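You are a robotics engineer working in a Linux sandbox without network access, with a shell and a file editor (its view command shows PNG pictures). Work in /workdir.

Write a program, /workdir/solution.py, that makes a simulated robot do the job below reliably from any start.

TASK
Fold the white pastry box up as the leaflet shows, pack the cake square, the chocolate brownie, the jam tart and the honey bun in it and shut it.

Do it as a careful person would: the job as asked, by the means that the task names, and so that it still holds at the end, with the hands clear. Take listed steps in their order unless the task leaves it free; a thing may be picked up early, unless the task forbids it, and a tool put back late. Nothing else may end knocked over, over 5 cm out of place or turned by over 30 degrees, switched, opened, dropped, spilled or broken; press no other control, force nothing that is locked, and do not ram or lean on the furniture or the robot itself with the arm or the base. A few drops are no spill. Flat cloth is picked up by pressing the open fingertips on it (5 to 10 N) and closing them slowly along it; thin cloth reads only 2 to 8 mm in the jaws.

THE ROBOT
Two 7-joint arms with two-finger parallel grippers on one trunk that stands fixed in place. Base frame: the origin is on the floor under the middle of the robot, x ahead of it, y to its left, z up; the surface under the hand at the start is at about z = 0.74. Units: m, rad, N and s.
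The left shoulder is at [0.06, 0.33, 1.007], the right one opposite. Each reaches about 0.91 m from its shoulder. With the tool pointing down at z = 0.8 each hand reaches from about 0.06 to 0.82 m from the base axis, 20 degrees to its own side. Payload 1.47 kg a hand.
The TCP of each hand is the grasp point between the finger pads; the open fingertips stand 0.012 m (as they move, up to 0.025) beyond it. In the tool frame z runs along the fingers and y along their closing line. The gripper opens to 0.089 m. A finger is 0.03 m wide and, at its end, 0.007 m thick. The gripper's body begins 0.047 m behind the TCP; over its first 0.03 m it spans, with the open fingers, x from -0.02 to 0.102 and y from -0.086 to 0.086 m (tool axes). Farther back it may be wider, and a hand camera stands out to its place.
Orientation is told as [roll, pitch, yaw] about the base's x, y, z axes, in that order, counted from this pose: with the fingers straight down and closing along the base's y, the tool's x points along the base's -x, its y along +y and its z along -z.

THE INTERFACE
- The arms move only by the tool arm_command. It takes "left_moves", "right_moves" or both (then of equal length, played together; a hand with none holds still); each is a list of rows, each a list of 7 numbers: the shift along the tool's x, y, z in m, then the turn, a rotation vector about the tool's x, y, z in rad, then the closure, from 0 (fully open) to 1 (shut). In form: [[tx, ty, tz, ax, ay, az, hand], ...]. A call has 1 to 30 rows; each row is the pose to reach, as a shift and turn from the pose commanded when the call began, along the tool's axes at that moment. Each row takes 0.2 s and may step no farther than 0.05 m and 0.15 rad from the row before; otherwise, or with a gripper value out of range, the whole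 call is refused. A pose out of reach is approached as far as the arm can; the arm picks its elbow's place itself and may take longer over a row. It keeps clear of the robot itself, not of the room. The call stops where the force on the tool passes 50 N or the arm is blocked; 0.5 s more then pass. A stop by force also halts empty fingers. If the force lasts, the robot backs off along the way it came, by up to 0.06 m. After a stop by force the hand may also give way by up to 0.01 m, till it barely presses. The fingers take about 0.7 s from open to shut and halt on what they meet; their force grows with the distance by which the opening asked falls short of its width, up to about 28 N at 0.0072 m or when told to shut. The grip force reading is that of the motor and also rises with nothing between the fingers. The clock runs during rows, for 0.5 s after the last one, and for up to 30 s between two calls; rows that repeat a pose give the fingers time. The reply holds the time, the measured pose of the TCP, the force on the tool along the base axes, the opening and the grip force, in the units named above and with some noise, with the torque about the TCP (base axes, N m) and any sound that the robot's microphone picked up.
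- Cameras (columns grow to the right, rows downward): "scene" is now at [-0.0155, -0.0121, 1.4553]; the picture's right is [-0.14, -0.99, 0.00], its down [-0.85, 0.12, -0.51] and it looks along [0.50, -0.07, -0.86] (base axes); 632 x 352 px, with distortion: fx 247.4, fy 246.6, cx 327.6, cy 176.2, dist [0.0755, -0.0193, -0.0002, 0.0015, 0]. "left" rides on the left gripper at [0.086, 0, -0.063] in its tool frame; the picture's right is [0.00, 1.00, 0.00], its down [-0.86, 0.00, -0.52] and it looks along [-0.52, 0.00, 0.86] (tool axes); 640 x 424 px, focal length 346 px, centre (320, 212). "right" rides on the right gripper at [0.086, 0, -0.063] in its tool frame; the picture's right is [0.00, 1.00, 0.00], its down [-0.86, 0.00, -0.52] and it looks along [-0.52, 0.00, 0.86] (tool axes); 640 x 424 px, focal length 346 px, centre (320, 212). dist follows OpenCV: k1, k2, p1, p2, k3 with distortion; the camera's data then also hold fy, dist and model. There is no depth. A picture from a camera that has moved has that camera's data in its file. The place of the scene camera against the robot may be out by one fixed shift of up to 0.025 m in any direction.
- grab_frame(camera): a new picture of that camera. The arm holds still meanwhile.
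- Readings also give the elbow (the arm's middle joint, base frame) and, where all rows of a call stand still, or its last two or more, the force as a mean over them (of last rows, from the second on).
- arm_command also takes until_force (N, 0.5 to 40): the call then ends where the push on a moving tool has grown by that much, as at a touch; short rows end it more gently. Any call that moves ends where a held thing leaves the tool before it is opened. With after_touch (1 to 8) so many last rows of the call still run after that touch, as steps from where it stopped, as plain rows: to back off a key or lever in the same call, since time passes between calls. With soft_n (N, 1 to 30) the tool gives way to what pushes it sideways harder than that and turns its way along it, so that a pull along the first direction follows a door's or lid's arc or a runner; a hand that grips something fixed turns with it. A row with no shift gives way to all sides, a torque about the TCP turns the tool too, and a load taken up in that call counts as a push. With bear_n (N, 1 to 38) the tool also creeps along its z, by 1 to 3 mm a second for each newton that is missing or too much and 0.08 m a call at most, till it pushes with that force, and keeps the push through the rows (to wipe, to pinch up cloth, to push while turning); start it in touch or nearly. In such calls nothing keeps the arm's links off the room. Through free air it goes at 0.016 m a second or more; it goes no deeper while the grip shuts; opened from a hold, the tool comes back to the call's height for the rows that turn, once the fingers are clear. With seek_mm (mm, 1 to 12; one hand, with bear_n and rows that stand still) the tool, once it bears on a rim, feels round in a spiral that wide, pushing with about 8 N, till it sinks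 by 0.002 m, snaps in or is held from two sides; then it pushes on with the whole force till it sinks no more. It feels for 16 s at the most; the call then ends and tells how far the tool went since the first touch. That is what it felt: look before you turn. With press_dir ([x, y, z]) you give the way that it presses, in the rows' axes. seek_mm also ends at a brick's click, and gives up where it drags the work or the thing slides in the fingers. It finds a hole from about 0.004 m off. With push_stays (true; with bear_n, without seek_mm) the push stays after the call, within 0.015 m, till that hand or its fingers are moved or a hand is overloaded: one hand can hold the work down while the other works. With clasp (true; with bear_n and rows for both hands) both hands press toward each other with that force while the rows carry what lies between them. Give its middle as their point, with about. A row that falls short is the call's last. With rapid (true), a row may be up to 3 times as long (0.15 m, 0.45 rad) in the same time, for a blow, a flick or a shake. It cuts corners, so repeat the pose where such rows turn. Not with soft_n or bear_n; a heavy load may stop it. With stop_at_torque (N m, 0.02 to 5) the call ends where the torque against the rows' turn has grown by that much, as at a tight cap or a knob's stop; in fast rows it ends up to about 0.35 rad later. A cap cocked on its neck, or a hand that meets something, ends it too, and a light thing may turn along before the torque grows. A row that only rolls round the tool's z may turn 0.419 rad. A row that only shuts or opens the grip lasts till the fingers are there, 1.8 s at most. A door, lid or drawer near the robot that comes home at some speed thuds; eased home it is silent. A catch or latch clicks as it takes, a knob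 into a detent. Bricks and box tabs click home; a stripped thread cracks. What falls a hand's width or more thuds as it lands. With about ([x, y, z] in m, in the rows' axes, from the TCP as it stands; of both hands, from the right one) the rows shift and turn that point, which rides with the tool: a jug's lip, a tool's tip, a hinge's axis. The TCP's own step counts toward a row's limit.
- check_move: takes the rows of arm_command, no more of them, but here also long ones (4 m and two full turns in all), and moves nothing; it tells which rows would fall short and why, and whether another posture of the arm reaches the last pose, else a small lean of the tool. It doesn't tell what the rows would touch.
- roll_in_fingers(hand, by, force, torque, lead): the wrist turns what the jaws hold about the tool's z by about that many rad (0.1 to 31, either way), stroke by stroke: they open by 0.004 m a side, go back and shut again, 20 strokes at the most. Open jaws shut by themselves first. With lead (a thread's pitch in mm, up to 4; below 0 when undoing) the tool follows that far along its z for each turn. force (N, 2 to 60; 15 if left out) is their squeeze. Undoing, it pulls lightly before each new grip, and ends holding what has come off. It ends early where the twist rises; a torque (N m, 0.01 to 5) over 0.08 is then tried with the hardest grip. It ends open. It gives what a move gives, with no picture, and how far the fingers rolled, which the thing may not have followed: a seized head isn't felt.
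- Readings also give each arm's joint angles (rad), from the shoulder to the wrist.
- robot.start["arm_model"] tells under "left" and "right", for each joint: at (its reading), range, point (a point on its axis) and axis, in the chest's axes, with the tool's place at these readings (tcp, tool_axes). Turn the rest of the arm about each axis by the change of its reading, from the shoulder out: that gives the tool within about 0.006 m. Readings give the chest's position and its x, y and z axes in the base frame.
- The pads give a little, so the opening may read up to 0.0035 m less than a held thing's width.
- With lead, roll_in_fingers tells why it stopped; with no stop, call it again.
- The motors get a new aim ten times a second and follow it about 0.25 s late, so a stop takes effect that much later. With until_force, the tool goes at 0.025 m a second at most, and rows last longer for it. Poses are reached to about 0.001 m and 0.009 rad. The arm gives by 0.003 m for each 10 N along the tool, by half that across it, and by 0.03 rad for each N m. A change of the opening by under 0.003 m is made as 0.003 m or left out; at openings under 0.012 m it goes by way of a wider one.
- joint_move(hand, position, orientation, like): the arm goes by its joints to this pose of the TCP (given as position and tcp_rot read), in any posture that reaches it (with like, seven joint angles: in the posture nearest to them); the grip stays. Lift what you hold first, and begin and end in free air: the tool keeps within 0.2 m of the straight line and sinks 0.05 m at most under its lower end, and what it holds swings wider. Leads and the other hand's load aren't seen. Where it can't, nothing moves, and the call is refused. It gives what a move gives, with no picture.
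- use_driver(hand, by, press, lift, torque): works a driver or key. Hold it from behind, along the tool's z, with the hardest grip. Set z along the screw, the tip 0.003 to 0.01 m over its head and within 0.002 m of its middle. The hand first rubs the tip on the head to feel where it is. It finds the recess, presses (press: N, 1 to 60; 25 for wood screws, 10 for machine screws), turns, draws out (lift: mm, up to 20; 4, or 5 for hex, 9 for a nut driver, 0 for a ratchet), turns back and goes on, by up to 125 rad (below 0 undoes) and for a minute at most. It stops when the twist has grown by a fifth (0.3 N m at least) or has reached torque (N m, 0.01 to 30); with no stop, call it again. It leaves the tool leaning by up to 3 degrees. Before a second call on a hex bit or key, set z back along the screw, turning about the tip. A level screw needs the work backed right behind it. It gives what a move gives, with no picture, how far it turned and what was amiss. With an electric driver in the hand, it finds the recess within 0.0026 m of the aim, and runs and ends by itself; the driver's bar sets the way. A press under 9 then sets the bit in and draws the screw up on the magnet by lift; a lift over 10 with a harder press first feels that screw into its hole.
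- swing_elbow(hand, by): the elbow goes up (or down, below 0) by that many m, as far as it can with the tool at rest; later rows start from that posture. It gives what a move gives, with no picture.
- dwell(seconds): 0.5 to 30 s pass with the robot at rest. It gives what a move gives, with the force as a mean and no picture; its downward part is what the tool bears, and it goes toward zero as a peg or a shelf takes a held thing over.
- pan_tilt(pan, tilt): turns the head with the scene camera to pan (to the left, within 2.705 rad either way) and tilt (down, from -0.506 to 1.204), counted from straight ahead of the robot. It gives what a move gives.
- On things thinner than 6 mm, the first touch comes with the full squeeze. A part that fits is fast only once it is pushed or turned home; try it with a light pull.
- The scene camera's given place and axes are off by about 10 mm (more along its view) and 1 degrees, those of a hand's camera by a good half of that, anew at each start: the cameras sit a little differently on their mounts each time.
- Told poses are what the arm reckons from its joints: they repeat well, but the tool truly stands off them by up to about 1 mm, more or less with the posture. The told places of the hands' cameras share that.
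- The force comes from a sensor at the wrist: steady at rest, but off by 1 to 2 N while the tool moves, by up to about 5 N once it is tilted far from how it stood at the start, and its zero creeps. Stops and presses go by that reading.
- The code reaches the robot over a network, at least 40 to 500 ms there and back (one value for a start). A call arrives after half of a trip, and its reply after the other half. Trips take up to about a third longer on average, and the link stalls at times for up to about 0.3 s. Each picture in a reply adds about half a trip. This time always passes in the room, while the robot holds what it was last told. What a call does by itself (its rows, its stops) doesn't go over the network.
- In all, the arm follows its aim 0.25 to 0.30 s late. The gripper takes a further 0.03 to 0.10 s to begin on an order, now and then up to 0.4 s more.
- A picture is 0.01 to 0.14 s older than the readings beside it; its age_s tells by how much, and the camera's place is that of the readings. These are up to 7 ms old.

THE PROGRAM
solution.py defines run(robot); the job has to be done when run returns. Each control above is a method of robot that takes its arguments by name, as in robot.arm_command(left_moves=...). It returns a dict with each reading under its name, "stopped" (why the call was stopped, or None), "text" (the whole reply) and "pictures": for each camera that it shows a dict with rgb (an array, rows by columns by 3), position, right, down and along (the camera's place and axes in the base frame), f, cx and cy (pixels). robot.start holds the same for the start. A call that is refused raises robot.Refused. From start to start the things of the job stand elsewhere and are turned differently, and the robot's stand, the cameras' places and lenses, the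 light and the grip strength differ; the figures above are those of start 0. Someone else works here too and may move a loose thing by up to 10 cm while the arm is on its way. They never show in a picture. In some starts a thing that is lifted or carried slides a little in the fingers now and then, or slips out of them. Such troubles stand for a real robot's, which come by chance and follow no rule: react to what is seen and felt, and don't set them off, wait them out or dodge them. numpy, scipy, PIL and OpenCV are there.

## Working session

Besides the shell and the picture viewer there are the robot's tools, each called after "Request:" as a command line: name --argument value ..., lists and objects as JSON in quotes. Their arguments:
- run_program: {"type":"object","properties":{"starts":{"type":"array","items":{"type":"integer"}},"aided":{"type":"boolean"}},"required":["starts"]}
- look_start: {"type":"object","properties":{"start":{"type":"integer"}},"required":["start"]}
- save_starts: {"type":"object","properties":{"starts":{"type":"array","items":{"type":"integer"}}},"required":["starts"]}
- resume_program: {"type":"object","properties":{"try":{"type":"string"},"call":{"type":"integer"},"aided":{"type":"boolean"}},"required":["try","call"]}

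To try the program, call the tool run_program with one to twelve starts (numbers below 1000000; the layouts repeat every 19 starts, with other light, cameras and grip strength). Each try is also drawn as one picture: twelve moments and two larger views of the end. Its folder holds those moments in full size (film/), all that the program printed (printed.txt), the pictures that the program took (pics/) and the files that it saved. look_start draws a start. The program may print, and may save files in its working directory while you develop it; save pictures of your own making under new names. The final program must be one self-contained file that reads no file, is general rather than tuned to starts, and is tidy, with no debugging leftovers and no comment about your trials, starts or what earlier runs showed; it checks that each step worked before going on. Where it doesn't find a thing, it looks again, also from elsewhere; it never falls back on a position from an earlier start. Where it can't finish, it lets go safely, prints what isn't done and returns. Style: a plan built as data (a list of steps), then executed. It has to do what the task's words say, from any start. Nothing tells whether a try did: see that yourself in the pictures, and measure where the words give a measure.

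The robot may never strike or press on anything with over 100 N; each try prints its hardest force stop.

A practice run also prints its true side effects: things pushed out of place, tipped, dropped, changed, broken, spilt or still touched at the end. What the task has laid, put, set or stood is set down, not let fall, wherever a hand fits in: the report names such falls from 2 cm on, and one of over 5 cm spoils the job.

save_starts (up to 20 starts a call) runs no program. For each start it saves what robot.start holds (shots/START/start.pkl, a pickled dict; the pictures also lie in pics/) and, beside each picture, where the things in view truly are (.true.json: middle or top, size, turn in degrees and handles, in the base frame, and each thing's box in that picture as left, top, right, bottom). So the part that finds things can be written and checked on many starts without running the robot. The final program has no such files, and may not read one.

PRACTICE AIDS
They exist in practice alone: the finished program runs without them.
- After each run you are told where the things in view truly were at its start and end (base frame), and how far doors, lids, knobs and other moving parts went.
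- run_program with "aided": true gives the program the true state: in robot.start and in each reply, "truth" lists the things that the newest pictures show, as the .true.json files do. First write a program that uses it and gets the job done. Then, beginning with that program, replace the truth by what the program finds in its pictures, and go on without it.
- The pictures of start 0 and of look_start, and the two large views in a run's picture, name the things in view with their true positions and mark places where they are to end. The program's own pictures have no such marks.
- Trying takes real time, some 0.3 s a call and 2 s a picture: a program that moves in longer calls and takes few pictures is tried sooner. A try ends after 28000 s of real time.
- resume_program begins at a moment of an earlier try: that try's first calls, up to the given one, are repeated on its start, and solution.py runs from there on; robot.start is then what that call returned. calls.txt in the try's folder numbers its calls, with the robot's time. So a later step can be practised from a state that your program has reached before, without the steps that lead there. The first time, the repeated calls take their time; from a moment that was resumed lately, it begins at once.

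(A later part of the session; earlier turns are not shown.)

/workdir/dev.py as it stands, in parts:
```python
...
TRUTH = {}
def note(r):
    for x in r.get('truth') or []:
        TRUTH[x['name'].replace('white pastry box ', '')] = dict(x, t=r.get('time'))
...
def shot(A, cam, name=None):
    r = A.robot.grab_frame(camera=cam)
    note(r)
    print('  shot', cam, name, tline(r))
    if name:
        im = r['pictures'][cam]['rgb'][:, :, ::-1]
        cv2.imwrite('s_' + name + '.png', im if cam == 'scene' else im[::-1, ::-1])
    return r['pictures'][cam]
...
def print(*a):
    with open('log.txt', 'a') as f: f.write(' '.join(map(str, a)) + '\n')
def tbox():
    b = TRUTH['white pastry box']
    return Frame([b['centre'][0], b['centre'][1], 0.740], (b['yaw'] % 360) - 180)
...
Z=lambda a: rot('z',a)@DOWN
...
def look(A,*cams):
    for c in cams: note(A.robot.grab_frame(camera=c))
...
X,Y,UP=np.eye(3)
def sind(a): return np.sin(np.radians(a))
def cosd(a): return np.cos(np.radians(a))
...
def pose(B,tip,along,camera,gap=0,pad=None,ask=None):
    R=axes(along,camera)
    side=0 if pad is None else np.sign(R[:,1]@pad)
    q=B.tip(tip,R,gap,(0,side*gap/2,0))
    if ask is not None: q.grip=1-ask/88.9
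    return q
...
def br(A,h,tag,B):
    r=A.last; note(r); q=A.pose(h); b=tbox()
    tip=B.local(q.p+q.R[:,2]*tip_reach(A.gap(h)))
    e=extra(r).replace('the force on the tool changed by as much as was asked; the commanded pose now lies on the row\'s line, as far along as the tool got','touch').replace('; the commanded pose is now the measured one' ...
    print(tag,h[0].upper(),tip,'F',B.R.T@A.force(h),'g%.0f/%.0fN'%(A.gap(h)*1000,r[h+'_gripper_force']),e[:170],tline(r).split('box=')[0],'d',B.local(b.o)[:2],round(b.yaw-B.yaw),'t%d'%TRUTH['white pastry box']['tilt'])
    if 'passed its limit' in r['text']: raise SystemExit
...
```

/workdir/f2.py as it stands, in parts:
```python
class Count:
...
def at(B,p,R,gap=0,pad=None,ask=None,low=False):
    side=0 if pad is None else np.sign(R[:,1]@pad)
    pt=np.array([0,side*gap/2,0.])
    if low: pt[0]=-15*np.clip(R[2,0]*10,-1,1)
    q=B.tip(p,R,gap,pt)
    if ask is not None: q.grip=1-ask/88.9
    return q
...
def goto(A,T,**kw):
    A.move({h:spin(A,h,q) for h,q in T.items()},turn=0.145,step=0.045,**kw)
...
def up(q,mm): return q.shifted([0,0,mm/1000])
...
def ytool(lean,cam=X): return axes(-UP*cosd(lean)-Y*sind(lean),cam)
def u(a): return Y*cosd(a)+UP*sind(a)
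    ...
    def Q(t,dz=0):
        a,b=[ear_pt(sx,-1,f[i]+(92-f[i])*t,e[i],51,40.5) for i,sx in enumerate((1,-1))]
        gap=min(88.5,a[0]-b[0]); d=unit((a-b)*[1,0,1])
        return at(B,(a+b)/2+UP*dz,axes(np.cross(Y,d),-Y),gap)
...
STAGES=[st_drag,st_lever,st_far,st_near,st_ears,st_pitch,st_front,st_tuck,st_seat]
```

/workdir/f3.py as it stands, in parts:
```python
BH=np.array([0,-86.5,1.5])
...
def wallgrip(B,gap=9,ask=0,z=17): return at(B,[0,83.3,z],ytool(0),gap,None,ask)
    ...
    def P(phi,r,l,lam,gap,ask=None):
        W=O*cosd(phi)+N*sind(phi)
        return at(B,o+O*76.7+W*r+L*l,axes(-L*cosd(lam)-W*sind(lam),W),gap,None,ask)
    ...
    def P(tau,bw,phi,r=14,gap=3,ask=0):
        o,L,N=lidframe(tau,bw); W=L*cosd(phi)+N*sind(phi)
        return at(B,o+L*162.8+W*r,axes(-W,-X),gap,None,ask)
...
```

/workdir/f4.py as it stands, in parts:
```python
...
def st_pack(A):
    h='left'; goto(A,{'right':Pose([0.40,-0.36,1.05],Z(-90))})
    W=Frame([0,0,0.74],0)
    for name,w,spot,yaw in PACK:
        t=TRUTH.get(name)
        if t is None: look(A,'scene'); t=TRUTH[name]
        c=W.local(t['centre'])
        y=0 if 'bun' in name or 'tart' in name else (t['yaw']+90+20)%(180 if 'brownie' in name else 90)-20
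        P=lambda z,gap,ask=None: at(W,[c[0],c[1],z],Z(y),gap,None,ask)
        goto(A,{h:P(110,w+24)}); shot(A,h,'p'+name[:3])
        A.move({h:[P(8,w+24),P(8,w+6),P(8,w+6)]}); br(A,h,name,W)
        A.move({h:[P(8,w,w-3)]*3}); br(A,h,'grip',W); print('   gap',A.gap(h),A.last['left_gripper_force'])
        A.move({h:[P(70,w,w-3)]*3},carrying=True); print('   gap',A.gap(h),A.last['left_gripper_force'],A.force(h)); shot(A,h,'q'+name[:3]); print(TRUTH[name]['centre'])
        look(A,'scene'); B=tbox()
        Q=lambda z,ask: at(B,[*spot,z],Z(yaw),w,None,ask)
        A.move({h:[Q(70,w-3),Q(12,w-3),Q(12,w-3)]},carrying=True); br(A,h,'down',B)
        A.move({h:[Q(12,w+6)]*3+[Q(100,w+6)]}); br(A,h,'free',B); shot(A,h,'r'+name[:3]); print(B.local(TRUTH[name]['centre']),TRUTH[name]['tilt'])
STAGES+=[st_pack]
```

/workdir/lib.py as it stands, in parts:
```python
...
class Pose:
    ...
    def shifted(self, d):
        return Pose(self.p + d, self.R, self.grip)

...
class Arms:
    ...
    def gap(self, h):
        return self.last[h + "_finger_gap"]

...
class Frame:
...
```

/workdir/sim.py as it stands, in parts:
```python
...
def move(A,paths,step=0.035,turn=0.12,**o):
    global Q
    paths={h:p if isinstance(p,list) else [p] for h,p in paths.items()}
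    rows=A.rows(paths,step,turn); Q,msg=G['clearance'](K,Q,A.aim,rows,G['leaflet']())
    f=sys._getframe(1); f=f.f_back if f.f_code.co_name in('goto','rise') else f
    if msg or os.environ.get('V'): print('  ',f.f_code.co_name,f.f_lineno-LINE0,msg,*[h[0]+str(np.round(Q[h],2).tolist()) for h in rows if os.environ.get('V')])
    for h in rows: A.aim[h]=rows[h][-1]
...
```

Request:
resume_program --try "046_start17" --call 143 --aided true

```text
start 17: the program ran to its end; ended at 392 s after 42 calls; force stops 0; side effects: none; picture: runs/047_start17/film.png
truly, at the start (base frame, m): white pastry box middle [0.383, -0.165, 0.741], turned -176.0 degrees; cake square middle [0.535, 0.1, 0.752], turned 143.0 degrees; white pastry box inside top [0.383, -0.167, 0.743], turned -176.0 degrees; chocolate brownie middle [0.423, 0.258, 0.751], turned 101.0 degrees; jam tart middle [0.279, 0.058, 0.75], turned 169.0 degrees; honey bun middle [0.369, 0.143, 0.752], turned 29.0 degrees; box leaflet middle [0.647, -0.187, 0.873], turned -85.0 degrees; white pastry box back wall middle [0.39, -0.276, 0.741], turned to -0.0 degrees (shut 90.0, open 0.0); white pastry box left back ear middle [0.496, -0.269, 0.741], turned to 0.0 degrees (shut 90.0, open 0.0); white pastry box left side middle [0.489, -0.158, 0.741], turned to 0.0 degrees (shut 90.0, open 0.0); white pastry box right back ear middle [0.285, -0.282, 0.741], turned to 0.0 degrees (shut 90.0, open 0.0); white pastry box lid middle [0.397, -0.382, 0.741], turned to 0.0 degrees (shut 90.0, open 0.0); white pastry box left lid wing middle [0.493, -0.379, 0.741], turned to 0.0 degrees (shut 90.0, open 0.0); white pastry box right side middle [0.277, -0.172, 0.741], turned to 0.0 degrees (shut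 90.0, open 0.0); white pastry box front wall middle [0.376, -0.054, 0.741], turned to -0.0 degrees (shut 90.0, open 0.0); white pastry box left front ear middle [0.482, -0.046, 0.741], turned to -0.0 degrees (shut 90.0, open 0.0)
truly, at the end (base frame, m): white pastry box middle [0.404, -0.15, 0.741], turned 179.0 degrees; cake square middle [0.428, -0.194, 0.755], turned 179.0 degrees; white pastry box inside top [0.404, -0.151, 0.743], turned 179.0 degrees; chocolate brownie middle [0.36, -0.172, 0.754], turned 89.0 degrees; jam tart middle [0.446, -0.13, 0.753], turned 169.0 degrees; honey bun middle [0.385, -0.107, 0.755], turned 117.0 degrees; white pastry box left back ear middle [0.457, -0.233, 0.766], turned to 89.9 degrees (shut 90.0, open 0.0); white pastry box left side middle [0.485, -0.15, 0.766], turned to 89.9 degrees (shut 90.0, open 0.0); white pastry box right back ear middle [0.348, -0.232, 0.766], turned to 91.3 degrees (shut 90.0, open 0.0); white pastry box back wall middle [0.402, -0.259, 0.751], turned to 23.8 degrees (shut 90.0, open 0.0); white pastry box wall top middle [0.404, -0.066, 0.791], turned to 86.9 degrees (shut 90.0, open 0.0); white pastry box right side middle [0.322, -0.149, 0.766], turned to 89.1 degrees (shut 90.0, open 0.0); white pastry box inner wall middle [0.404, -0.07, 0.767], turned to 92.3 degrees (shut 90.0, open 0.0); white pastry box left front ear middle [0.457, -0.067, 0.766], turned to 89.6 degrees (shut 90.0, open 0.0); white pastry box front wall middle [0.404, -0.063, 0.766], turned to 89.4 degrees (shut 90.0, open 0.0); white pastry box left lid wing middle [0.478, -0.352, 0.812], turned to 92.1 degrees (shut 90.0, open 0.0)
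truly, parts that move: white pastry box back wall turns from 90 (shut) to 0 (open) degrees: -0 at the start, -0 to 40.2 on the way, 23.8 at the end; white pastry box left back ear turns from 90 (shut) to 0 (open) degrees: 0 at the start, 0 to 89.9 on the way, 89.9 at the end; white pastry box left side turns from 90 (shut) to 0 (open) degrees: 0 at the start, 0 to 89.9 on the way, 89.9 at the end; white pastry box right back ear turns from 90 (shut) to 0 (open) degrees: 0 at the start, 0 to 91.3 on the way, 91.3 at the end; white pastry box lid turns from 90 (shut) to 0 (open) degrees: 0 at the start, -2.4 to 0.7 on the way, -0.4 at the end; white pastry box left lid wing turns from 90 (shut) to 0 (open) degrees: 0 at the start, -0.1 to 172 on the way, 92.1 at the end; white pastry box right side turns from 90 (shut) to 0 (open) degrees: 0 at the start, 0 to 89.1 on the way, 89.1 at the end; white pastry box front wall turns from 90 (shut) to 0 (open) degrees: -0 at the start, -0 to 90.3 on the way, 89.4 at the end
```

```bash
cd /workdir && sed -i 's/| cut -c1/| sed -E "s\/Ls=(89|90) Rs=(89|90) \/\/; s\/[LR][fb]e=(89|9[0-3]) \/\/g; s\/fw=(89|90) wt=8[78] iw=9[12]\/\/" | cut -c1/' lg && W=250 ./lg
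```

```text
/workdir/runs/047_start17
== st_pack after call 143
chocolate brownie L [422.7 257.6  10. ] F [0.2 0.3 0.1] g54/0N  wt=87 bw=24 Lw=92 Rw=92 flap=64  d [ 404. -150.] -1 t0
grip L [422.7 258.    9.7] F [ 0.2  0.3 -0.1] g45/2N  wt=87 bw=24 Lw=92 Rw=92 flap=64  d [ 404. -150.] -1 t0
   gap 0.0449 1.5
   gap 0.0449 1.4 [ 0.2 -0.2 -0.6]
[0.423, 0.259, 0.813]
down L [-43.6 -23.8  11.8] F [0.3 0.1 0.3] g45/2N stopped in row 16 (left hand): the held thing left the tool fw=89 wt=87 bw=24 Rw=92 flap=64  d [0. 0.] 0 t0
free L [-43.9 -24.1 100.7] F [-0.1  0.2  0.1] g54/0N  fw=89 wt=87 bw=24 Rw=92 flap=64  d [0. 0.] 0 t0
[-43.6 -22.8  14. ] 0
honey bun L [369.2 142.4   8. ] F [ 0.3 -0.2  0.5] g57/0N  Rs=89 fw=89 wt=87 bw=24 Lw=92 Rw=92 flap=64  d [ 404. -150.] -1 t0
grip L [369.1 143.3   7.7] F [ 0.3 -0.2  0. ] g49/0N  Rs=89 fw=89 wt=87 bw=24 Lw=92 Rw=92 flap=64  d [ 404. -150.] -1 t0
   gap 0.0488 0.1
   gap 0.0488 0.2 [ 0.2  0.4 -0.3]
[0.369, 0.144, 0.814]
down L [-20.5  42.1  11.3] F [ 0.1 -0.1 -0.1] g49/0N  fw=89 wt=87 bw=24 Lw=92 Rw=92 flap=64  d [0. 0.] 0 t0
free L [-20.3  42.1 101.2] F [0.5 0.3 0.1] g56/0N  fw=89 wt=87 bw=24 Lw=92 Rw=92 flap=64  d [0. 0.] 0 t0
[-19.7  42.7  15. ] 0
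jam tart L [279.   58.    8.5] F [ 0.2  0.2 -0.1] g56/0N   Lw=92 Rw=92 flap=64  d [ 404. -150.] -1 t0
grip L [279.1  58.2   7.6] F [0.4 0.3 0.2] g47/1N   Lw=92 Rw=92 flap=64  d [ 404. -150.] -1 t0
   gap 0.0472 1.0
   gap 0.0472 0.6 [ 0.   0.  -0.4]
[0.279, 0.059, 0.813]
down L [42.  20.1 11.5] F [0.2 0.3 0. ] g47/0N   bw=24 flap=64  d [0. 0.] 0 t0
free L [ 41.8  20.2 101.3] F [-0.1  0.6  0.1] g56/0N   bw=24 flap=64  d [0. 0.] 0 t0
[41.6 20.7 13. ] 0
cake square L [535.4 100.1   7.6] F [0.4 0.1 0.3] g50/0N  Ls=90 fw=89 wt=87 bw=24 Lw=92 Rw=92 flap=64  d [ 404. -150.] -1 t0
grip L [535.4 100.2   7.7] F [0.3 0.  0.3] g42/1N  Ls=90 fw=89 wt=87 bw=24 Lw=92 Rw=92 flap=64  d [ 404. -150.] -1 t0
   gap 0.0419 1.0
   gap 0.0419 1.0 [ 0.   0.1 -0.1]
[0.534, 0.101, 0.814]
down L [ 24.9 -43.8  11.8] F [ 0.2  0.2 -0.3] g42/1N  fw=89 wt=87 bw=24 Lw=92 Rw=92  d [0. 0.] 0 t0
free L [ 25.1 -43.5 101.4] F [-0.3 -0.1  0.2] g51/0N  fw=89 wt=87 bw=24 Lw=92 Rw=92  d [0. 0.] 0 t0
[ 24.8 -43.6  15. ] 0
== end 185
```

```bash
cd /workdir
cat >> f4.py <<'E'
def st_slide(A):
    look(A,'left'); B=tbox(); h='left'
    goto(A,{h:wallgrip(B,24,24,100)})
    A.move({h:[wallgrip(B,24,24,33)]+[wallgrip(B,z=33)]*3}); br(A,h,'pinch',B)
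    T=Frame([0.40,0.0,0.74],0)
    A.move({h:[wallgrip(T,z=33.5)]*3},step=0.03); br(A,h,'slid',T)
    A.move({h:[wallgrip(T,24,24,33)]*3+[wallgrip(T,24,24,100)]}); br(A,h,'free',T)
LH=np.array([0,-86.5,50.7])
def st_close(A):
    look(A,'left'); B=tbox()
    Rl=ytool(55); H=lambda z: at(B,[0,83+0,z],Rl,0,None)
    def C(e,tilt,off=0): return at(B,BH+u(180-e)*212-u(90+tilt)*25-u(tilt)*(18+off),ytool(-tilt,-X))
    def U(p,tilt,gap): return at(B,p,ytool(-tilt,-X),gap,Y)
    def V(d,z,tilt,gap=85): return at(B,[0,-88-d,z],ytool(-tilt,-X),gap,-Y)
    face=lambda e,r: BH+u(180-e)*r+u(270-e)*5
    goto(A,{'left':H(130),'right':up(C(18,25,12),110)})
    A.move({'left':[H(75),H(60)],'right':[C(18,25,12)]}); q=A.aim['left']
    A.move({'left':[q]*5},bear_n=15,push_stays=True,press_dir=list(map(float,q.R.T@-UP))); br(A,'left','bear',B)
    A.move({'right':[C(24,25),C(40,30),C(55,38),C(70,45),U(face(82,185),52,20),U(face(89,165),58,50),V(43,42,62),V(43,42,62)]},step=0.025); br(A,'right','up',B); shot(A,'right','c1')
    A.move({'right':[V(20,42,62),V(0,42,62),V(0,42,62)]},step=0.015); br(A,'right','V',B); shot(A,'right','c2')
    A.move({'right':[V(0,36,55),V(0,30,48),V(0,27,42),V(0,27,42)]},step=0.015); br(A,'right','V2',B); shot(A,'left','c3'); shot(A,'scene','c4')
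def st_flapin(A):
    B=tbox(); Rl=ytool(55)
    def F(th,phi,r=24,off=0): return at(B,LH+u(th)*162.8+u(th-phi)*r+u(th-phi+90)*(3+off),Rl)
    A.move({'left':[at(B,[0,110,80],Rl),F(27,64,off=22),F(27,64),F(24,78),F(22,92),F(20,104),F(20,108),F(20,108)]},step=0.015); br(A,'left','folded',B); shot(A,'left','d1')
    A.move({'left':[F(17,107),F(14,106),F(12.5,105),F(12.5,105)]},step=0.015); br(A,'left','in',B); shot(A,'left','d2')
    A.move({'left':[at(B,[0,105,66],Rl),at(B,[0,105,115],Rl)]},step=0.02); br(A,'left','off',B); shot(A,'left','d3')
    R=ytool(25)
    A.move({'left':[at(B,[0,62,115],R),at(B,[0,62,85],R),at(B,[0,66,58],R)]},step=0.02); br(A,'left','down',B)
    q=A.aim['left']; A.move({'left':[q]*6},bear_n=12,press_dir=list(map(float,q.R.T@-UP))); br(A,'left','press',B)
    A.move({'left':up(A.aim['left'],90),'right':A.aim['right'].shifted([0,-0.06,0.1])}); br(A,'left','free',B)
    note(A.robot.dwell(seconds=10)); shot(A,'left','d4'); shot(A,'scene','d5'); br(A,'left','end',B)
STAGES+=[st_slide,st_close,st_flapin]
E
AT=185 ./mk close flapin f2.py f3.py f4.py; python3 sim.py 17 box=0.40,0,0;AT=185 ./mk slide flapin f2.py f3.py f4.py
```

```text
== st_close after call 185
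== st_flapin after call 185
== end 186
```

Request:
resume_program --try "047_start17" --call 185 --aided true

```text
start 17: the program ran to its end; ended at 445 s after 28 calls; force stops 0; side effects: bake box lid is still touched; picture: runs/048_start17/film.png
truly, at the start (base frame, m): white pastry box middle [0.383, -0.165, 0.741], turned -176.0 degrees; cake square middle [0.535, 0.1, 0.752], turned 143.0 degrees; white pastry box inside top [0.383, -0.167, 0.743], turned -176.0 degrees; chocolate brownie middle [0.423, 0.258, 0.751], turned 101.0 degrees; jam tart middle [0.279, 0.058, 0.75], turned 169.0 degrees; honey bun middle [0.369, 0.143, 0.752], turned 29.0 degrees; box leaflet middle [0.647, -0.187, 0.873], turned -85.0 degrees; white pastry box back wall middle [0.39, -0.276, 0.741], turned to -0.0 degrees (shut 90.0, open 0.0); white pastry box left back ear middle [0.496, -0.269, 0.741], turned to 0.0 degrees (shut 90.0, open 0.0); white pastry box left side middle [0.489, -0.158, 0.741], turned to 0.0 degrees (shut 90.0, open 0.0); white pastry box right back ear middle [0.285, -0.282, 0.741], turned to 0.0 degrees (shut 90.0, open 0.0); white pastry box lid middle [0.397, -0.382, 0.741], turned to 0.0 degrees (shut 90.0, open 0.0); white pastry box left lid wing middle [0.493, -0.379, 0.741], turned to 0.0 degrees (shut 90.0, open 0.0); white pastry box right side middle [0.277, -0.172, 0.741], turned to 0.0 degrees (shut 90.0, open 0.0); white pastry box front wall middle [0.376, -0.054, 0.741], turned to -0.0 degrees (shut 90.0, open 0.0); white pastry box left front ear middle [0.482, -0.046, 0.741], turned to -0.0 degrees (shut 90.0, open 0.0)
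truly, at the end (base frame, m): white pastry box middle [0.399, -0.012, 0.741], turned 180.0 degrees; cake square middle [0.535, 0.1, 0.752], turned 143.0 degrees; white pastry box inside top [0.399, -0.014, 0.743], turned 180.0 degrees; chocolate brownie middle [0.355, -0.034, 0.754], turned 89.0 degrees; jam tart middle [0.348, 0.117, 0.762], turned -178.0 degrees; honey bun middle [0.38, 0.033, 0.755], turned 118.0 degrees; white pastry box lid middle [0.398, -0.099, 0.861], turned to 49.2 degrees (shut 90.0, open 0.0); white pastry box lid flap middle [0.398, -0.054, 0.941], turned to 65.1 degrees (shut 90.0, open 0.0); white pastry box left lid wing middle [0.475, -0.081, 0.858], turned to 90.6 degrees (shut 90.0, open 0.0); white pastry box right lid wing middle [0.321, -0.079, 0.858], turned to 90.5 degrees (shut 90.0, open 0.0); white pastry box wall top middle [0.399, 0.072, 0.791], turned to 87.9 degrees (shut 90.0, open 0.0); white pastry box front wall middle [0.399, 0.075, 0.766], turned to 89.4 degrees (shut 90.0, open 0.0); white pastry box inner wall middle [0.399, 0.068, 0.767], turned to 91.2 degrees (shut 90.0, open 0.0); white pastry box right front ear middle [0.347, 0.072, 0.766], turned to 89.6 degrees (shut 90.0, open 0.0); white pastry box left front ear middle [0.452, 0.071, 0.766], turned to 89.6 degrees (shut 90.0, open 0.0); white pastry box back wall middle [0.398, -0.111, 0.763], turned to 58.6 degrees (shut 90.0, open 0.0)
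truly, parts that move: white pastry box back wall turns from 90 (shut) to 0 (open) degrees: -0 at the start, -0 to 90.5 on the way, 58.6 at the end; white pastry box left back ear turns from 90 (shut) to 0 (open) degrees: 0 at the start, 0 to 90.1 on the way, 89.3 at the end; white pastry box left side turns from 90 (shut) to 0 (open) degrees: 0 at the start, 0 to 89.9 on the way, 89.9 at the end; white pastry box right back ear turns from 90 (shut) to 0 (open) degrees: 0 at the start, 0 to 91.3 on the way, 89.3 at the end; white pastry box lid turns from 90 (shut) to 0 (open) degrees: 0 at the start, -1.5 to 79.7 on the way, 49.2 at the end; white pastry box left lid wing turns from 90 (shut) to 0 (open) degrees: 0 at the start, 0 to 92.1 on the way, 90.6 at the end; white pastry box right side turns from 90 (shut) to 0 (open) degrees: 0 at the start, 0 to 89.1 on the way, 89.1 at the end; white pastry box front wall turns from 90 (shut) to 0 (open) degrees: -0 at the start, -0 to 90.5 on the way, 89.4 at the end
```

```bash
cd /workdir && W=250 ./lg
```

```text
/workdir/runs/048_start17
== st_slide after call 185
pinch L [-0.3 82.5 32.6] F [ 0.3 -0.2  0. ] g10/24N  fw=90 wt=87 iw=94 bw=24 flap=64  d [0. 0.] 0 t0
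slid L [-0.4 82.6 32.7] F [0.5 0.1 0.4] g10/24N  fw=90 wt=87 iw=94 bw=24 flap=64  d [-1.  0.] 0 t0
free L [-0.6 82.8 99.6] F [ 0.1 -0.1  0. ] g24/0N  fw=89 wt=86 iw=93 bw=24 flap=64  d [-1.  0.] 0 t0
== st_close after call 190
bear L [-0.5 81.2 55.1] F [-0.4 -0.3 14.8] g0/19N   Lw=92 Rw=92 flap=69  d [0. 6.] 0 t0
up R [  -0.  -110.2   79.9] F [ 0.5 -2.2 -0.6] g85/0N  Rs=89  bw=83 lid=7 Lw=92 Rw=92  d [0. 6.] 0 t0
V R [ -0.1 -67.3  80.7] F [ 1.1 -3.4 -0.7] g85/0N   bw=90 lid=25 Lw=92 Rw=92  d [0. 6.] 0 t1
V2 R [  0.5 -55.4  56.4] F [ 1.1 -1.3  1.1] g85/0N   bw=90 lid=59 Lw=92 flap=65  d [0. 6.] 0 t0
== st_flapin after call 201
folded L [ 0.  71.7 77.7] F [0.9 0.6 1. ] g0/19N   bw=90 lid=62 Lw=92 flap=90  d [-1. -6.] 0 t0
in L [ 0.4 75.8 57.1] F [0.2 0.  0.4] g0/19N   bw=90 lid=61 flap=65  d [-1. -6.] 0 t0
off L [ -0.9 105.6 110.2] F [0.7 0.  0.2] g0/19N   bw=90 lid=61 Lw=92 Rw=92 flap=65  d [-1. -6.] 0 t0
down L [ 0.9 67.6 53.8] F [0.1 2.6 3.1] g0/19N   bw=86 lid=79 Lw=91 flap=112  d [ 0. -6.] -1 t0
press L [ 1.  66.7 51.2] F [-2.4  2.8 13.4] g0/20N   bw=86 lid=80 Lw=91 flap=114  d [ 0. -6.] -1 t0
free L [  0.7  67.5 137.8] F [0.3 0.4 0.6] g0/20N   bw=59 lid=49 Lw=91 Rw=90 flap=65  d [  0. -18.] 0 t0
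end L [  0.7  67.5 137.8] F [0.3 0.4 0.6] g0/20N   bw=59 lid=49 Lw=91 Rw=90 flap=65  d [  0. -18.] 0 t0
== end 213
```

View /workdir/runs/048_start17/film.png

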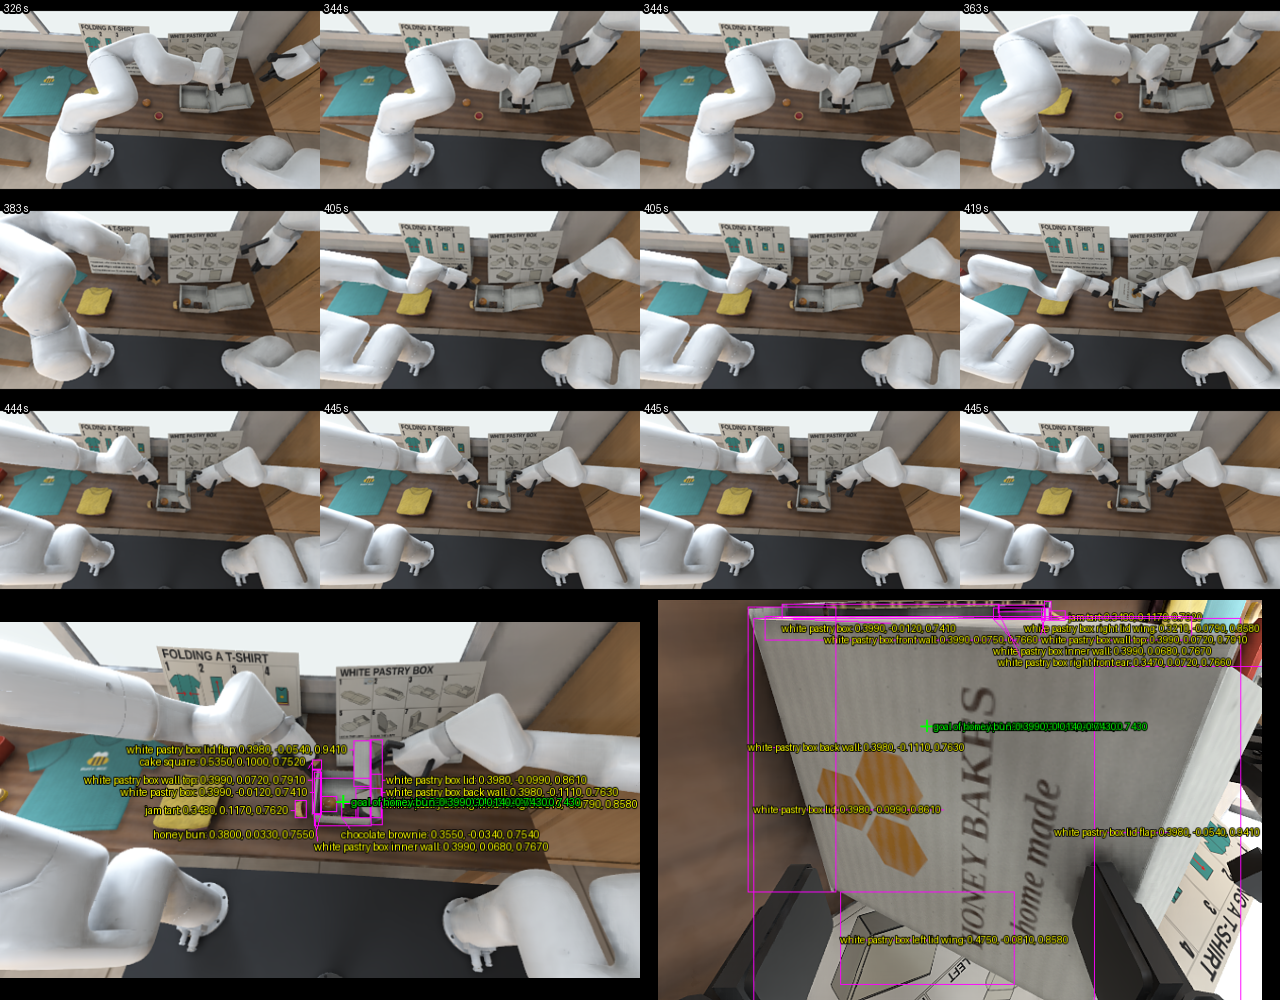

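```bash
cd /workdir && grep shot runs/048_start17/log.txt | cut -c1-200; cat runs/048_start17/printed.txt | head; ./mont 48 3 0.66
```

```text
  shot right c1 Lfe=90 Rfe=90 Lbe=90 Rbe=91 fw=90 wt=88 iw=91 bw=83 lid=7 Lw=92 Rw=92 box=[0.399, 0.006, 0.742] -180.0 tilt 0
  shot right c2 Lfe=90 Rfe=90 Lbe=90 Rbe=91 fw=90 wt=88 iw=91 bw=90 lid=25 Lw=92 Rw=92 box=[0.399, 0.006, 0.743] -180.0 tilt 1
  shot left c3 Rfe=90 Lbe=90 Rbe=91 fw=90 wt=88 iw=91 bw=90 lid=59 Lw=92 Rw=92 flap=65 box=[0.399, 0.006, 0.741] -180.0 tilt 0
  shot scene c4 Rfe=90 Lbe=90 Rbe=91 fw=90 wt=88 iw=91 bw=90 lid=59 Lw=92 flap=65 box=[0.399, 0.006, 0.741] -180.0 tilt 0
  shot left d1 Lfe=90 Rfe=90 Lbe=90 Rbe=91 fw=89 wt=88 iw=91 bw=90 lid=62 flap=90 box=[0.398, 0.0, 0.741] 180.0 tilt 0
  shot left d2 Rfe=90 Lbe=90 Rbe=91 fw=89 wt=88 iw=91 bw=90 lid=61 Lw=92 flap=65 box=[0.398, 0.0, 0.741] 180.0 tilt 0
  shot left d3 Lbe=90 Rbe=91 fw=89 wt=88 iw=91 bw=90 lid=61 Lw=92 Rw=92 flap=65 box=[0.398, 0.0, 0.741] 180.0 tilt 0
  shot left d4 Lfe=90 Rfe=90 fw=89 wt=88 iw=91 bw=59 lid=49 Lw=91 Rw=90 flap=65 box=[0.399, -0.012, 0.741] 180.0 tilt 0
  shot scene d5 Lfe=90 Rfe=90 fw=89 wt=88 iw=91 bw=59 lid=49 Lw=91 Rw=90 flap=65 box=[0.399, -0.012, 0.741] 180.0 tilt 0
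```

```bash
cd /workdir
python3 - <<'E'
s=open('/workdir/f4.py').read()
s=s.replace("A.move({h:[P(8,w,w-3)]*3}); br(A,h,'grip',W); print('   gap',A.gap(h),A.last['left_gripper_force'])","A.move({h:[P(8,w,w-4)]*3}); z0=8+1000*(A.pose(h).p-A.aim[h].p)[2]; print('   gap',A.gap(h),A.last['left_gripper_force'],z0)")
s=s.replace("w-3","w-4").replace("Q(12,","Q(z0+5,").replace("; shot(A,h,'p'+name[:3])","").replace("; shot(A,h,'q'+name[:3]); print(TRUTH[name]['centre'])","").replace("; shot(A,h,'r'+name[:3])","")
s=s.replace("br(A,h,name,W)","").replace("br(A,h,'free',B); print","print")
s=s[:s.index('LH=np')]
s+='''LH=np.array([0,-86.5,50.7])
def Vb(B,d,z,tilt,gap=85): return at(B,[0,-88-d,z],ytool(-tilt,-X),gap,-Y)
def Vlid(B,th,tilt): return Vb(B,0,LH[2]+(85*cosd(tilt)-1.5)*np.tan(np.radians(th))+1.5/cosd(th)-85*sind(tilt),tilt)
def st_close(A):
    look(A,'left'); B=tbox()
    Rl=ytool(55); H=lambda z: at(B,[0,85,z],Rl,0,None)
    def C(e,tilt,off=0): return at(B,BH+u(180-e)*212-u(90+tilt)*25-u(tilt)*(18+off),ytool(-tilt,-X))
    def U(p,tilt,gap): return at(B,p,ytool(-tilt,-X),gap,Y)
    V=lambda *a: Vb(B,*a)
    face=lambda e,r: BH+u(180-e)*r+u(270-e)*5
    goto(A,{'left':H(130),'right':up(C(18,25,25),110)})
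    A.move({'left':[H(75),H(60)]}); q=A.aim['left']
    A.move({'left':[q]*5},bear_n=15,push_stays=True,press_dir=list(map(float,q.R.T@-UP))); br(A,'left','bear',B)
    A.move({'right':[C(18,25,25),C(24,25),C(40,30),C(55,38),C(70,45),U(face(82,185),52,20),U(face(89,165),58,50),V(43,42,62),V(43,42,62)]},step=0.025); br(A,'right','up',B)
    A.move({'right':[V(20,42,62),V(0,42,62),V(0,42,62)]},step=0.015); br(A,'right','V',B)
    A.move({'right':[V(0,36,55),V(0,30,48),Vlid(B,28,41),Vlid(B,28,41)]},step=0.015); br(A,'right','V2',B)
def st_flapin(A):
    B=tbox(); Rl=ytool(55); T=lambda y,z: at(B,[0,y,z],Rl)
    A.move({'left':[T(105,75),T(125,84)]}); 
    A.move({'right':[Vlid(B,19,33)]*3}); br(A,'right','19',B); shot(A,'left','d0')
    A.move({'left':[T(100,84),T(85,83),T(75,82),T(71,82),T(71,82)]},step=0.01); br(A,'left','folded',B); shot(A,'left','d1')
    A.move({'left':[T(73,74),T(75,64),T(75,64)],'right':[Vlid(B,15,30),Vlid(B,10,27),Vlid(B,10,27)]},step=0.006); br(A,'left','in',B); shot(A,'left','d2')
    A.move({'left':[T(105,68),T(115,125)]},step=0.02); br(A,'left','off',B); shot(A,'left','d3')
    A.move({'right':[Vlid(B,5,24),Vlid(B,1,22),Vlid(B,1,22)]},step=0.006); br(A,'right','down',B)
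    R=ytool(25)
    A.move({'left':[at(B,[0,62,115],R),at(B,[0,62,70],R),at(B,[0,62,62],R)]},step=0.02); br(A,'left','down',B)
    q=A.aim['left']; A.move({'left':[q]*6},bear_n=12,press_dir=list(map(float,q.R.T@-UP))); br(A,'left','press',B)
    A.move({'left':up(A.aim['left'],90),'right':A.aim['right'].shifted([0,-0.03,0.1])}); br(A,'left','free',B)
    note(A.robot.dwell(seconds=20)); shot(A,'left','d4'); shot(A,'scene','d5'); br(A,'left','end',B)
STAGES+=[st_slide,st_close,st_flapin]
'''
open('/workdir/f4.py','w').write(s)
E
AT=185 ./mk close flapin f2.py f3.py f4.py; python3 sim.py 17 box=0.40,0,0;AT=143 ./mk pack flapin f2.py f3.py f4.py
```

```text
== st_close after call 185
== st_flapin after call 185
== end 186
```

Request:
resume_program --try "046_start17" --call 143 --aided true

```text
start 17: the program crashed; ended at 329 s after 2 calls; force stops 0; side effects: none; picture: runs/049_start17/film.png
truly, at the start (base frame, m): white pastry box middle [0.383, -0.165, 0.741], turned -176.0 degrees; cake square middle [0.535, 0.1, 0.752], turned 143.0 degrees; white pastry box inside top [0.383, -0.167, 0.743], turned -176.0 degrees; chocolate brownie middle [0.423, 0.258, 0.751], turned 101.0 degrees; jam tart middle [0.279, 0.058, 0.75], turned 169.0 degrees; honey bun middle [0.369, 0.143, 0.752], turned 29.0 degrees; box leaflet middle [0.647, -0.187, 0.873], turned -85.0 degrees; white pastry box back wall middle [0.39, -0.276, 0.741], turned to -0.0 degrees (shut 90.0, open 0.0); white pastry box left back ear middle [0.496, -0.269, 0.741], turned to 0.0 degrees (shut 90.0, open 0.0); white pastry box left side middle [0.489, -0.158, 0.741], turned to 0.0 degrees (shut 90.0, open 0.0); white pastry box right back ear middle [0.285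, -0.282, 0.741], turned to 0.0 degrees (shut 90.0, open 0.0); white pastry box lid middle [0.397, -0.382, 0.741], turned to 0.0 degrees (shut 90.0, open 0.0); white pastry box left lid wing middle [0.493, -0.379, 0.741], turned to 0.0 degrees (shut 90.0, open 0.0); white pastry box right side middle [0.277, -0.172, 0.741], turned to 0.0 degrees (shut 90.0, open 0.0); white pastry box front wall middle [0.376, -0.054, 0.741], turned to -0.0 degrees (shut 90.0, open 0.0); white pastry box left front ear middle [0.482, -0.046, 0.741], turned to -0.0 degrees (shut 90.0, open 0.0)
truly, at the end (base frame, m): white pastry box middle [0.404, -0.15, 0.741], turned 179.0 degrees; white pastry box inside top [0.404, -0.151, 0.743], turned 179.0 degrees; jam tart middle [0.279, 0.058, 0.75], turned 169.0 degrees; honey bun middle [0.369, 0.143, 0.752], turned 29.0 degrees; white pastry box lid middle [0.402, -0.356, 0.794], turned to -0.3 degrees (shut 90.0, open 0.0); white pastry box back wall middle [0.402, -0.259, 0.751], turned to 23.8 degrees (shut 90.0, open 0.0); white pastry box right back ear middle [0.348, -0.232, 0.766], turned to 91.3 degrees (shut 90.0, open 0.0); white pastry box right lid wing middle [0.325, -0.35, 0.813], turned to 92.2 degrees (shut 90.0, open 0.0); white pastry box left back ear middle [0.457, -0.233, 0.766], turned to 89.9 degrees (shut 90.0, open 0.0); white pastry box left lid wing middle [0.478, -0.352, 0.813], turned to 92.1 degrees (shut 90.0, open 0.0); white pastry box lid flap middle [0.401, -0.431, 0.846], turned to 64.4 degrees (shut 90.0, open 0.0); white pastry box right side middle [0.322, -0.149, 0.766], turned to 89.1 degrees (shut 90.0, open 0.0); white pastry box left side middle [0.485, -0.15, 0.766], turned to 89.9 degrees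 (shut 90.0, open 0.0); white pastry box wall top middle [0.404, -0.066, 0.791], turned to 86.9 degrees (shut 90.0, open 0.0); white pastry box front wall middle [0.404, -0.063, 0.766], turned to 89.4 degrees (shut 90.0, open 0.0); box leaflet middle [0.647, -0.187, 0.873], turned -85.0 degrees
truly, parts that move: white pastry box back wall turns from 90 (shut) to 0 (open) degrees: -0 at the start, -0 to 23.8 on the way, 23.8 at the end; white pastry box left back ear turns from 90 (shut) to 0 (open) degrees: 0 at the start, 0 to 89.9 on the way, 89.9 at the end; white pastry box left side turns from 90 (shut) to 0 (open) degrees: 0 at the start, 0 to 89.9 on the way, 89.9 at the end; white pastry box right back ear turns from 90 (shut) to 0 (open) degrees: 0 at the start, 0 to 91.3 on the way, 91.3 at the end; white pastry box lid turns from 90 (shut) to 0 (open) degrees: 0 at the start, -0.3 to 0 on the way, -0.3 at the end; white pastry box left lid wing turns from 90 (shut) to 0 (open) degrees: 0 at the start, 0 to 92.1 on the way, 92.1 at the end; white pastry box right side turns from 90 (shut) to 0 (open) degrees: 0 at the start, 0 to 89.1 on the way, 89.1 at the end; white pastry box front wall turns from 90 (shut) to 0 (open) degrees: -0 at the start, -0 to 89.4 on the way, 89.4 at the end
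Traceback (most recent call last):
  File "solution.py", line 616, in run
    try: s(A)
         ~^^^
  File "solution.py", line 559, in st_pack
    if t is None: look(A,'scene'); t=TRUTH[name]
                                     ~~~~~^^^^^^
KeyError: 'chocolate brownie'
```

```bash
cd /workdir && W=200 ./lg
```

```text
/workdir/runs/049_start17
== st_pack after call 143
```

```bash
cd /workdir && python3 - <<'E'
s=open('/workdir/f4.py').read()
s=s.replace("    W=Frame([0,0,0.74],0)\n","    W=Frame([0,0,0.74],0); goto(A,{h:Pose([0.42,0.13,1.05],Z(0))}); shot(A,h,'over')\n")
open('/workdir/f4.py','w').write(s)
E
AT=143 ./mk pack flapin f2.py f3.py f4.py
```

```text
(no output)
```

Request:
resume_program --try "046_start17" --call 143 --aided true

```text
start 17: the program ran to its end; ended at 461 s after 64 calls; force stops 0; side effects: bake box flap is still touched; picture: runs/050_start17/film.png
truly, at the start (base frame, m): white pastry box middle [0.383, -0.165, 0.741], turned -176.0 degrees; cake square middle [0.535, 0.1, 0.752], turned 143.0 degrees; white pastry box inside top [0.383, -0.167, 0.743], turned -176.0 degrees; chocolate brownie middle [0.423, 0.258, 0.751], turned 101.0 degrees; jam tart middle [0.279, 0.058, 0.75], turned 169.0 degrees; honey bun middle [0.369, 0.143, 0.752], turned 29.0 degrees; box leaflet middle [0.647, -0.187, 0.873], turned -85.0 degrees; white pastry box back wall middle [0.39, -0.276, 0.741], turned to -0.0 degrees (shut 90.0, open 0.0); white pastry box left back ear middle [0.496, -0.269, 0.741], turned to 0.0 degrees (shut 90.0, open 0.0); white pastry box left side middle [0.489, -0.158, 0.741], turned to 0.0 degrees (shut 90.0, open 0.0); white pastry box right back ear middle [0.285, -0.282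, 0.741], turned to 0.0 degrees (shut 90.0, open 0.0); white pastry box lid middle [0.397, -0.382, 0.741], turned to 0.0 degrees (shut 90.0, open 0.0); white pastry box left lid wing middle [0.493, -0.379, 0.741], turned to 0.0 degrees (shut 90.0, open 0.0); white pastry box right side middle [0.277, -0.172, 0.741], turned to 0.0 degrees (shut 90.0, open 0.0); white pastry box front wall middle [0.376, -0.054, 0.741], turned to -0.0 degrees (shut 90.0, open 0.0); white pastry box left front ear middle [0.482, -0.046, 0.741], turned to -0.0 degrees (shut 90.0, open 0.0)
truly, at the end (base frame, m): white pastry box middle [0.402, 0.029, 0.741], turned 180.0 degrees; jam tart middle [0.444, 0.049, 0.753], turned 169.0 degrees; honey bun middle [0.383, 0.071, 0.755], turned 117.0 degrees; white pastry box lid flap middle [0.402, 0.091, 0.889], turned to -6.6 degrees (shut 90.0, open 0.0); white pastry box lid middle [0.402, 0.006, 0.833], turned to 65.0 degrees (shut 90.0, open 0.0); white pastry box wall top middle [0.402, 0.112, 0.79], turned to 92.1 degrees (shut 90.0, open 0.0); white pastry box right lid wing middle [0.325, 0.019, 0.819], turned to 91.6 degrees (shut 90.0, open 0.0); white pastry box left lid wing middle [0.478, 0.018, 0.819], turned to 91.5 degrees (shut 90.0, open 0.0); white pastry box back wall middle [0.401, -0.061, 0.766], turned to 83.2 degrees (shut 90.0, open 0.0); white pastry box right back ear middle [0.347, -0.055, 0.766], turned to 89.1 degrees (shut 90.0, open 0.0); white pastry box inner wall middle [0.402, 0.109, 0.766], turned to 87.1 degrees (shut 90.0, open 0.0); white pastry box left back ear middle [0.456, -0.055, 0.766], turned to 89.2 degrees (shut 90.0, open 0.0); white pastry box front wall middle [0.402, 0.116, 0.766],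 turned to 89.4 degrees (shut 90.0, open 0.0); white pastry box right front ear middle [0.349, 0.112, 0.766], turned to 89.6 degrees (shut 90.0, open 0.0); white pastry box left front ear middle [0.454, 0.112, 0.766], turned to 89.6 degrees (shut 90.0, open 0.0); white pastry box right side middle [0.32, 0.029, 0.766], turned to 89.4 degrees (shut 90.0, open 0.0)
truly, parts that move: white pastry box back wall turns from 90 (shut) to 0 (open) degrees: -0 at the start, -0 to 90.6 on the way, 83.2 at the end; white pastry box left back ear turns from 90 (shut) to 0 (open) degrees: 0 at the start, 0 to 92.1 on the way, 89.2 at the end; white pastry box left side turns from 90 (shut) to 0 (open) degrees: 0 at the start, 0 to 89.9 on the way, 89.8 at the end; white pastry box right back ear turns from 90 (shut) to 0 (open) degrees: 0 at the start, 0 to 92.2 on the way, 89.1 at the end; white pastry box lid turns from 90 (shut) to 0 (open) degrees: 0 at the start, -1.1 to 93.6 on the way, 65 at the end; white pastry box left lid wing turns from 90 (shut) to 0 (open) degrees: 0 at the start, 0 to 92.1 on the way, 91.5 at the end; white pastry box right side turns from 90 (shut) to 0 (open) degrees: 0 at the start, 0 to 89.4 on the way, 89.4 at the end; white pastry box front wall turns from 90 (shut) to 0 (open) degrees: -0 at the start, -0 to 90.5 on the way, 89.4 at the end
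```

```bash
cd /workdir && W=200 ./lg
```

```text
/workdir/runs/050_start17
== st_pack after call 143
   gap 0.0449 1.1 7.828228176107725
   gap 0.0449 1.6 [ 0.1  0.2 -0.2]
down L [-44.1 -23.9  11.9] F [-0.   0.1 -0.5] g45/1N   bw=24 Rw=92  d [0. 0.] 0 t0
[-42.6 -22.7  15. ] 0
   gap 0.0469 2.2 7.877063560329682
   gap 0.0469 2.1 [ 0.   0.2 -0.2]
down L [-19.9  42.2  12. ] F [ 0.4  0.1 -0.3] g47/1N   bw=24 Rw=92 flap=64  d [0. 0.] 0 t0
[-19.7  42.7  17. ] 0
   gap 0.0465 0.8 8.022274759825747
   gap 0.0465 0.9 [ 0.1  0.1 -0.4]
down L [42.2 20.5 12.3] F [ 0.4  0.1 -0.4] g46/1N   bw=24 flap=64  d [0. 0.] 0 t0
[41.6 20.7 16. ] 0
   gap 0.0413 2.0 8.42535470163385
   gap 0.0413 1.7 [ 0.2  0.3 -0.4]
down L [ 24.6 -44.3  12.1] F [0.1 0.2 0.1] g41/1N   bw=24 Lw=92  d [0. 0.] 0 t0
[ 24.8 -43.6  16. ] 0
== st_slide after call 178
pinch L [-0.2 83.2 32.2] F [ 0.2  0.3 -0.1] g10/24N  fw=90 wt=87 iw=94 bw=24  d [-1. -0.] 0 t0
slid L [-0.2 82.9 32.7] F [0.2 0.3 0.5] g10/24N  fw=90 wt=87 iw=94 bw=24  d [-1.  0.] 0 t0
free L [-0.  83.1 99.6] F [-0.1 -0.1  0.3] g24/0N  fw=89 wt=86 iw=94 flap=64  d [-1.  0.] 0 t0
== st_close after call 183
bear L [-0.  84.9 42.4] F [0.1 0.8 0.5] g0/19N  fw=89 wt=86 iw=94 Lw=92 Rw=92 flap=64  d [ 0. -6.] 0 t0
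up R [  -0.2 -110.2   80.9] F [ 0.3 -2.3 -0.3] g86/0N  fw=89 wt=86 iw=94 bw=89 lid=7 Lw=92 Rw=92  d [ 0. -6.] 0 t0
V R [  0.9 -68.6  81.1] F [ 0.5 -7.4 -0.4] g85/5N  fw=90 wt=86 iw=94 bw=90 lid=30 Lw=92 Rw=92  d [ 1. -4.] 0 t3
V2 R [  0.6 -57.3  58.5] F [ 0.9 -7.6  5.2] g85/5N  fw=90 wt=86 iw=94 bw=91 lid=61 Rw=92 flap=65  d [ 1. -2.] 0 t0
== st_flapin after call 191
19 R [  0.1 -51.8  53.7] F [ 0.7 -1.8  0.6] g86/1N  fw=89 wt=85 iw=94 bw=91 lid=68 Rw=92 flap=65  d [0. 6.] 0 t0
folded L [-0.  71.9 66.9] F [ 0.2  1.8 -1.4] g0/19N  fw=89 wt=85 iw=94 bw=90 lid=67 Lw=92 Rw=92 flap=112  d [0. 6.] 0 t0
in L [-0.2 73.  57.5] F [-6.   1.3 25.6] g0/20N  fw=90 wt=91 iw=88 bw=86 lid=80 Rw=92 flap=113  d [0. 6.] 0 t0
off L [ -0.9 115.5 110. ] F [0.6 0.1 0.3] g0/19N  fw=89 wt=92 iw=87 bw=87 lid=77 Lw=92 Rw=92 flap=65  d [ 1. 31.] 0 t0
down R [ -0.3 -47.1  39.3] F [-0.4 -0.1  4.4] g86/2N  fw=89 wt=92 bw=89 lid=86 Lw=92 Rw=92 flap=49  d [ 1. 31.] 0 t0
down L [ 0.7 60.7 51.2] F [-2.8  0.7 12.6] g0/19N  fw=89 wt=92 bw=87 lid=93 Lw=92 Rw=92 flap=-39  d [ 2. 31.] 0 t0
press L [ 0.6 60.5 50.3] F [-2.  -0.5 11.1] g0/19N  fw=89 wt=92 bw=87 lid=94 Lw=92 Rw=92 flap=-46  d [ 2. 31.] 0 t0
free L [  0.2  62.1 136.2] F [ 0.3 -0.2  0.3] g0/20N  fw=89 wt=92 bw=83 lid=65 Lw=92 Rw=92 flap=-7  d [ 2. 31.] 0 t0
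end L [  0.2  62.1 136.2] F [ 0.3 -0.2  0.3] g0/20N  fw=89 wt=92 bw=83 lid=65 Lw=92 Rw=92 flap=-7  d [ 2. 31.] 0 t0
== end 207
```

```bash
cd /workdir && python3 - <<'E'
s=open('/workdir/f4.py').read()
s=s.replace("H=lambda z: at(B,[0,85,z],Rl,0,None)","H=lambda z,y=92: at(B,[0,y,z],Rl,0,None)")
s=s.replace("'left':H(130)","'left':H(130,105)")
s=s.replace("""    A.move({'left':[H(75),H(60)]}); q=A.aim['left']
    A.move({'left':[q]*5},bear_n=15,push_stays=True,press_dir=list(map(float,q.R.T@-UP))); br(A,'left','bear',B)
    A.move({'right':[C(18""","""    A.move({'left':[H(38,105),H(38),H(38)]}); br(A,'left','stop',B)
    A.move({'right':[C(18""")
s=s.replace("[T(105,75),T(125,84)]","[T(120,45),T(125,84)]")
open('/workdir/f4.py','w').write(s)
E
AT=183 ./mk close flapin f2.py f3.py f4.py
```

```text
(no output)
```

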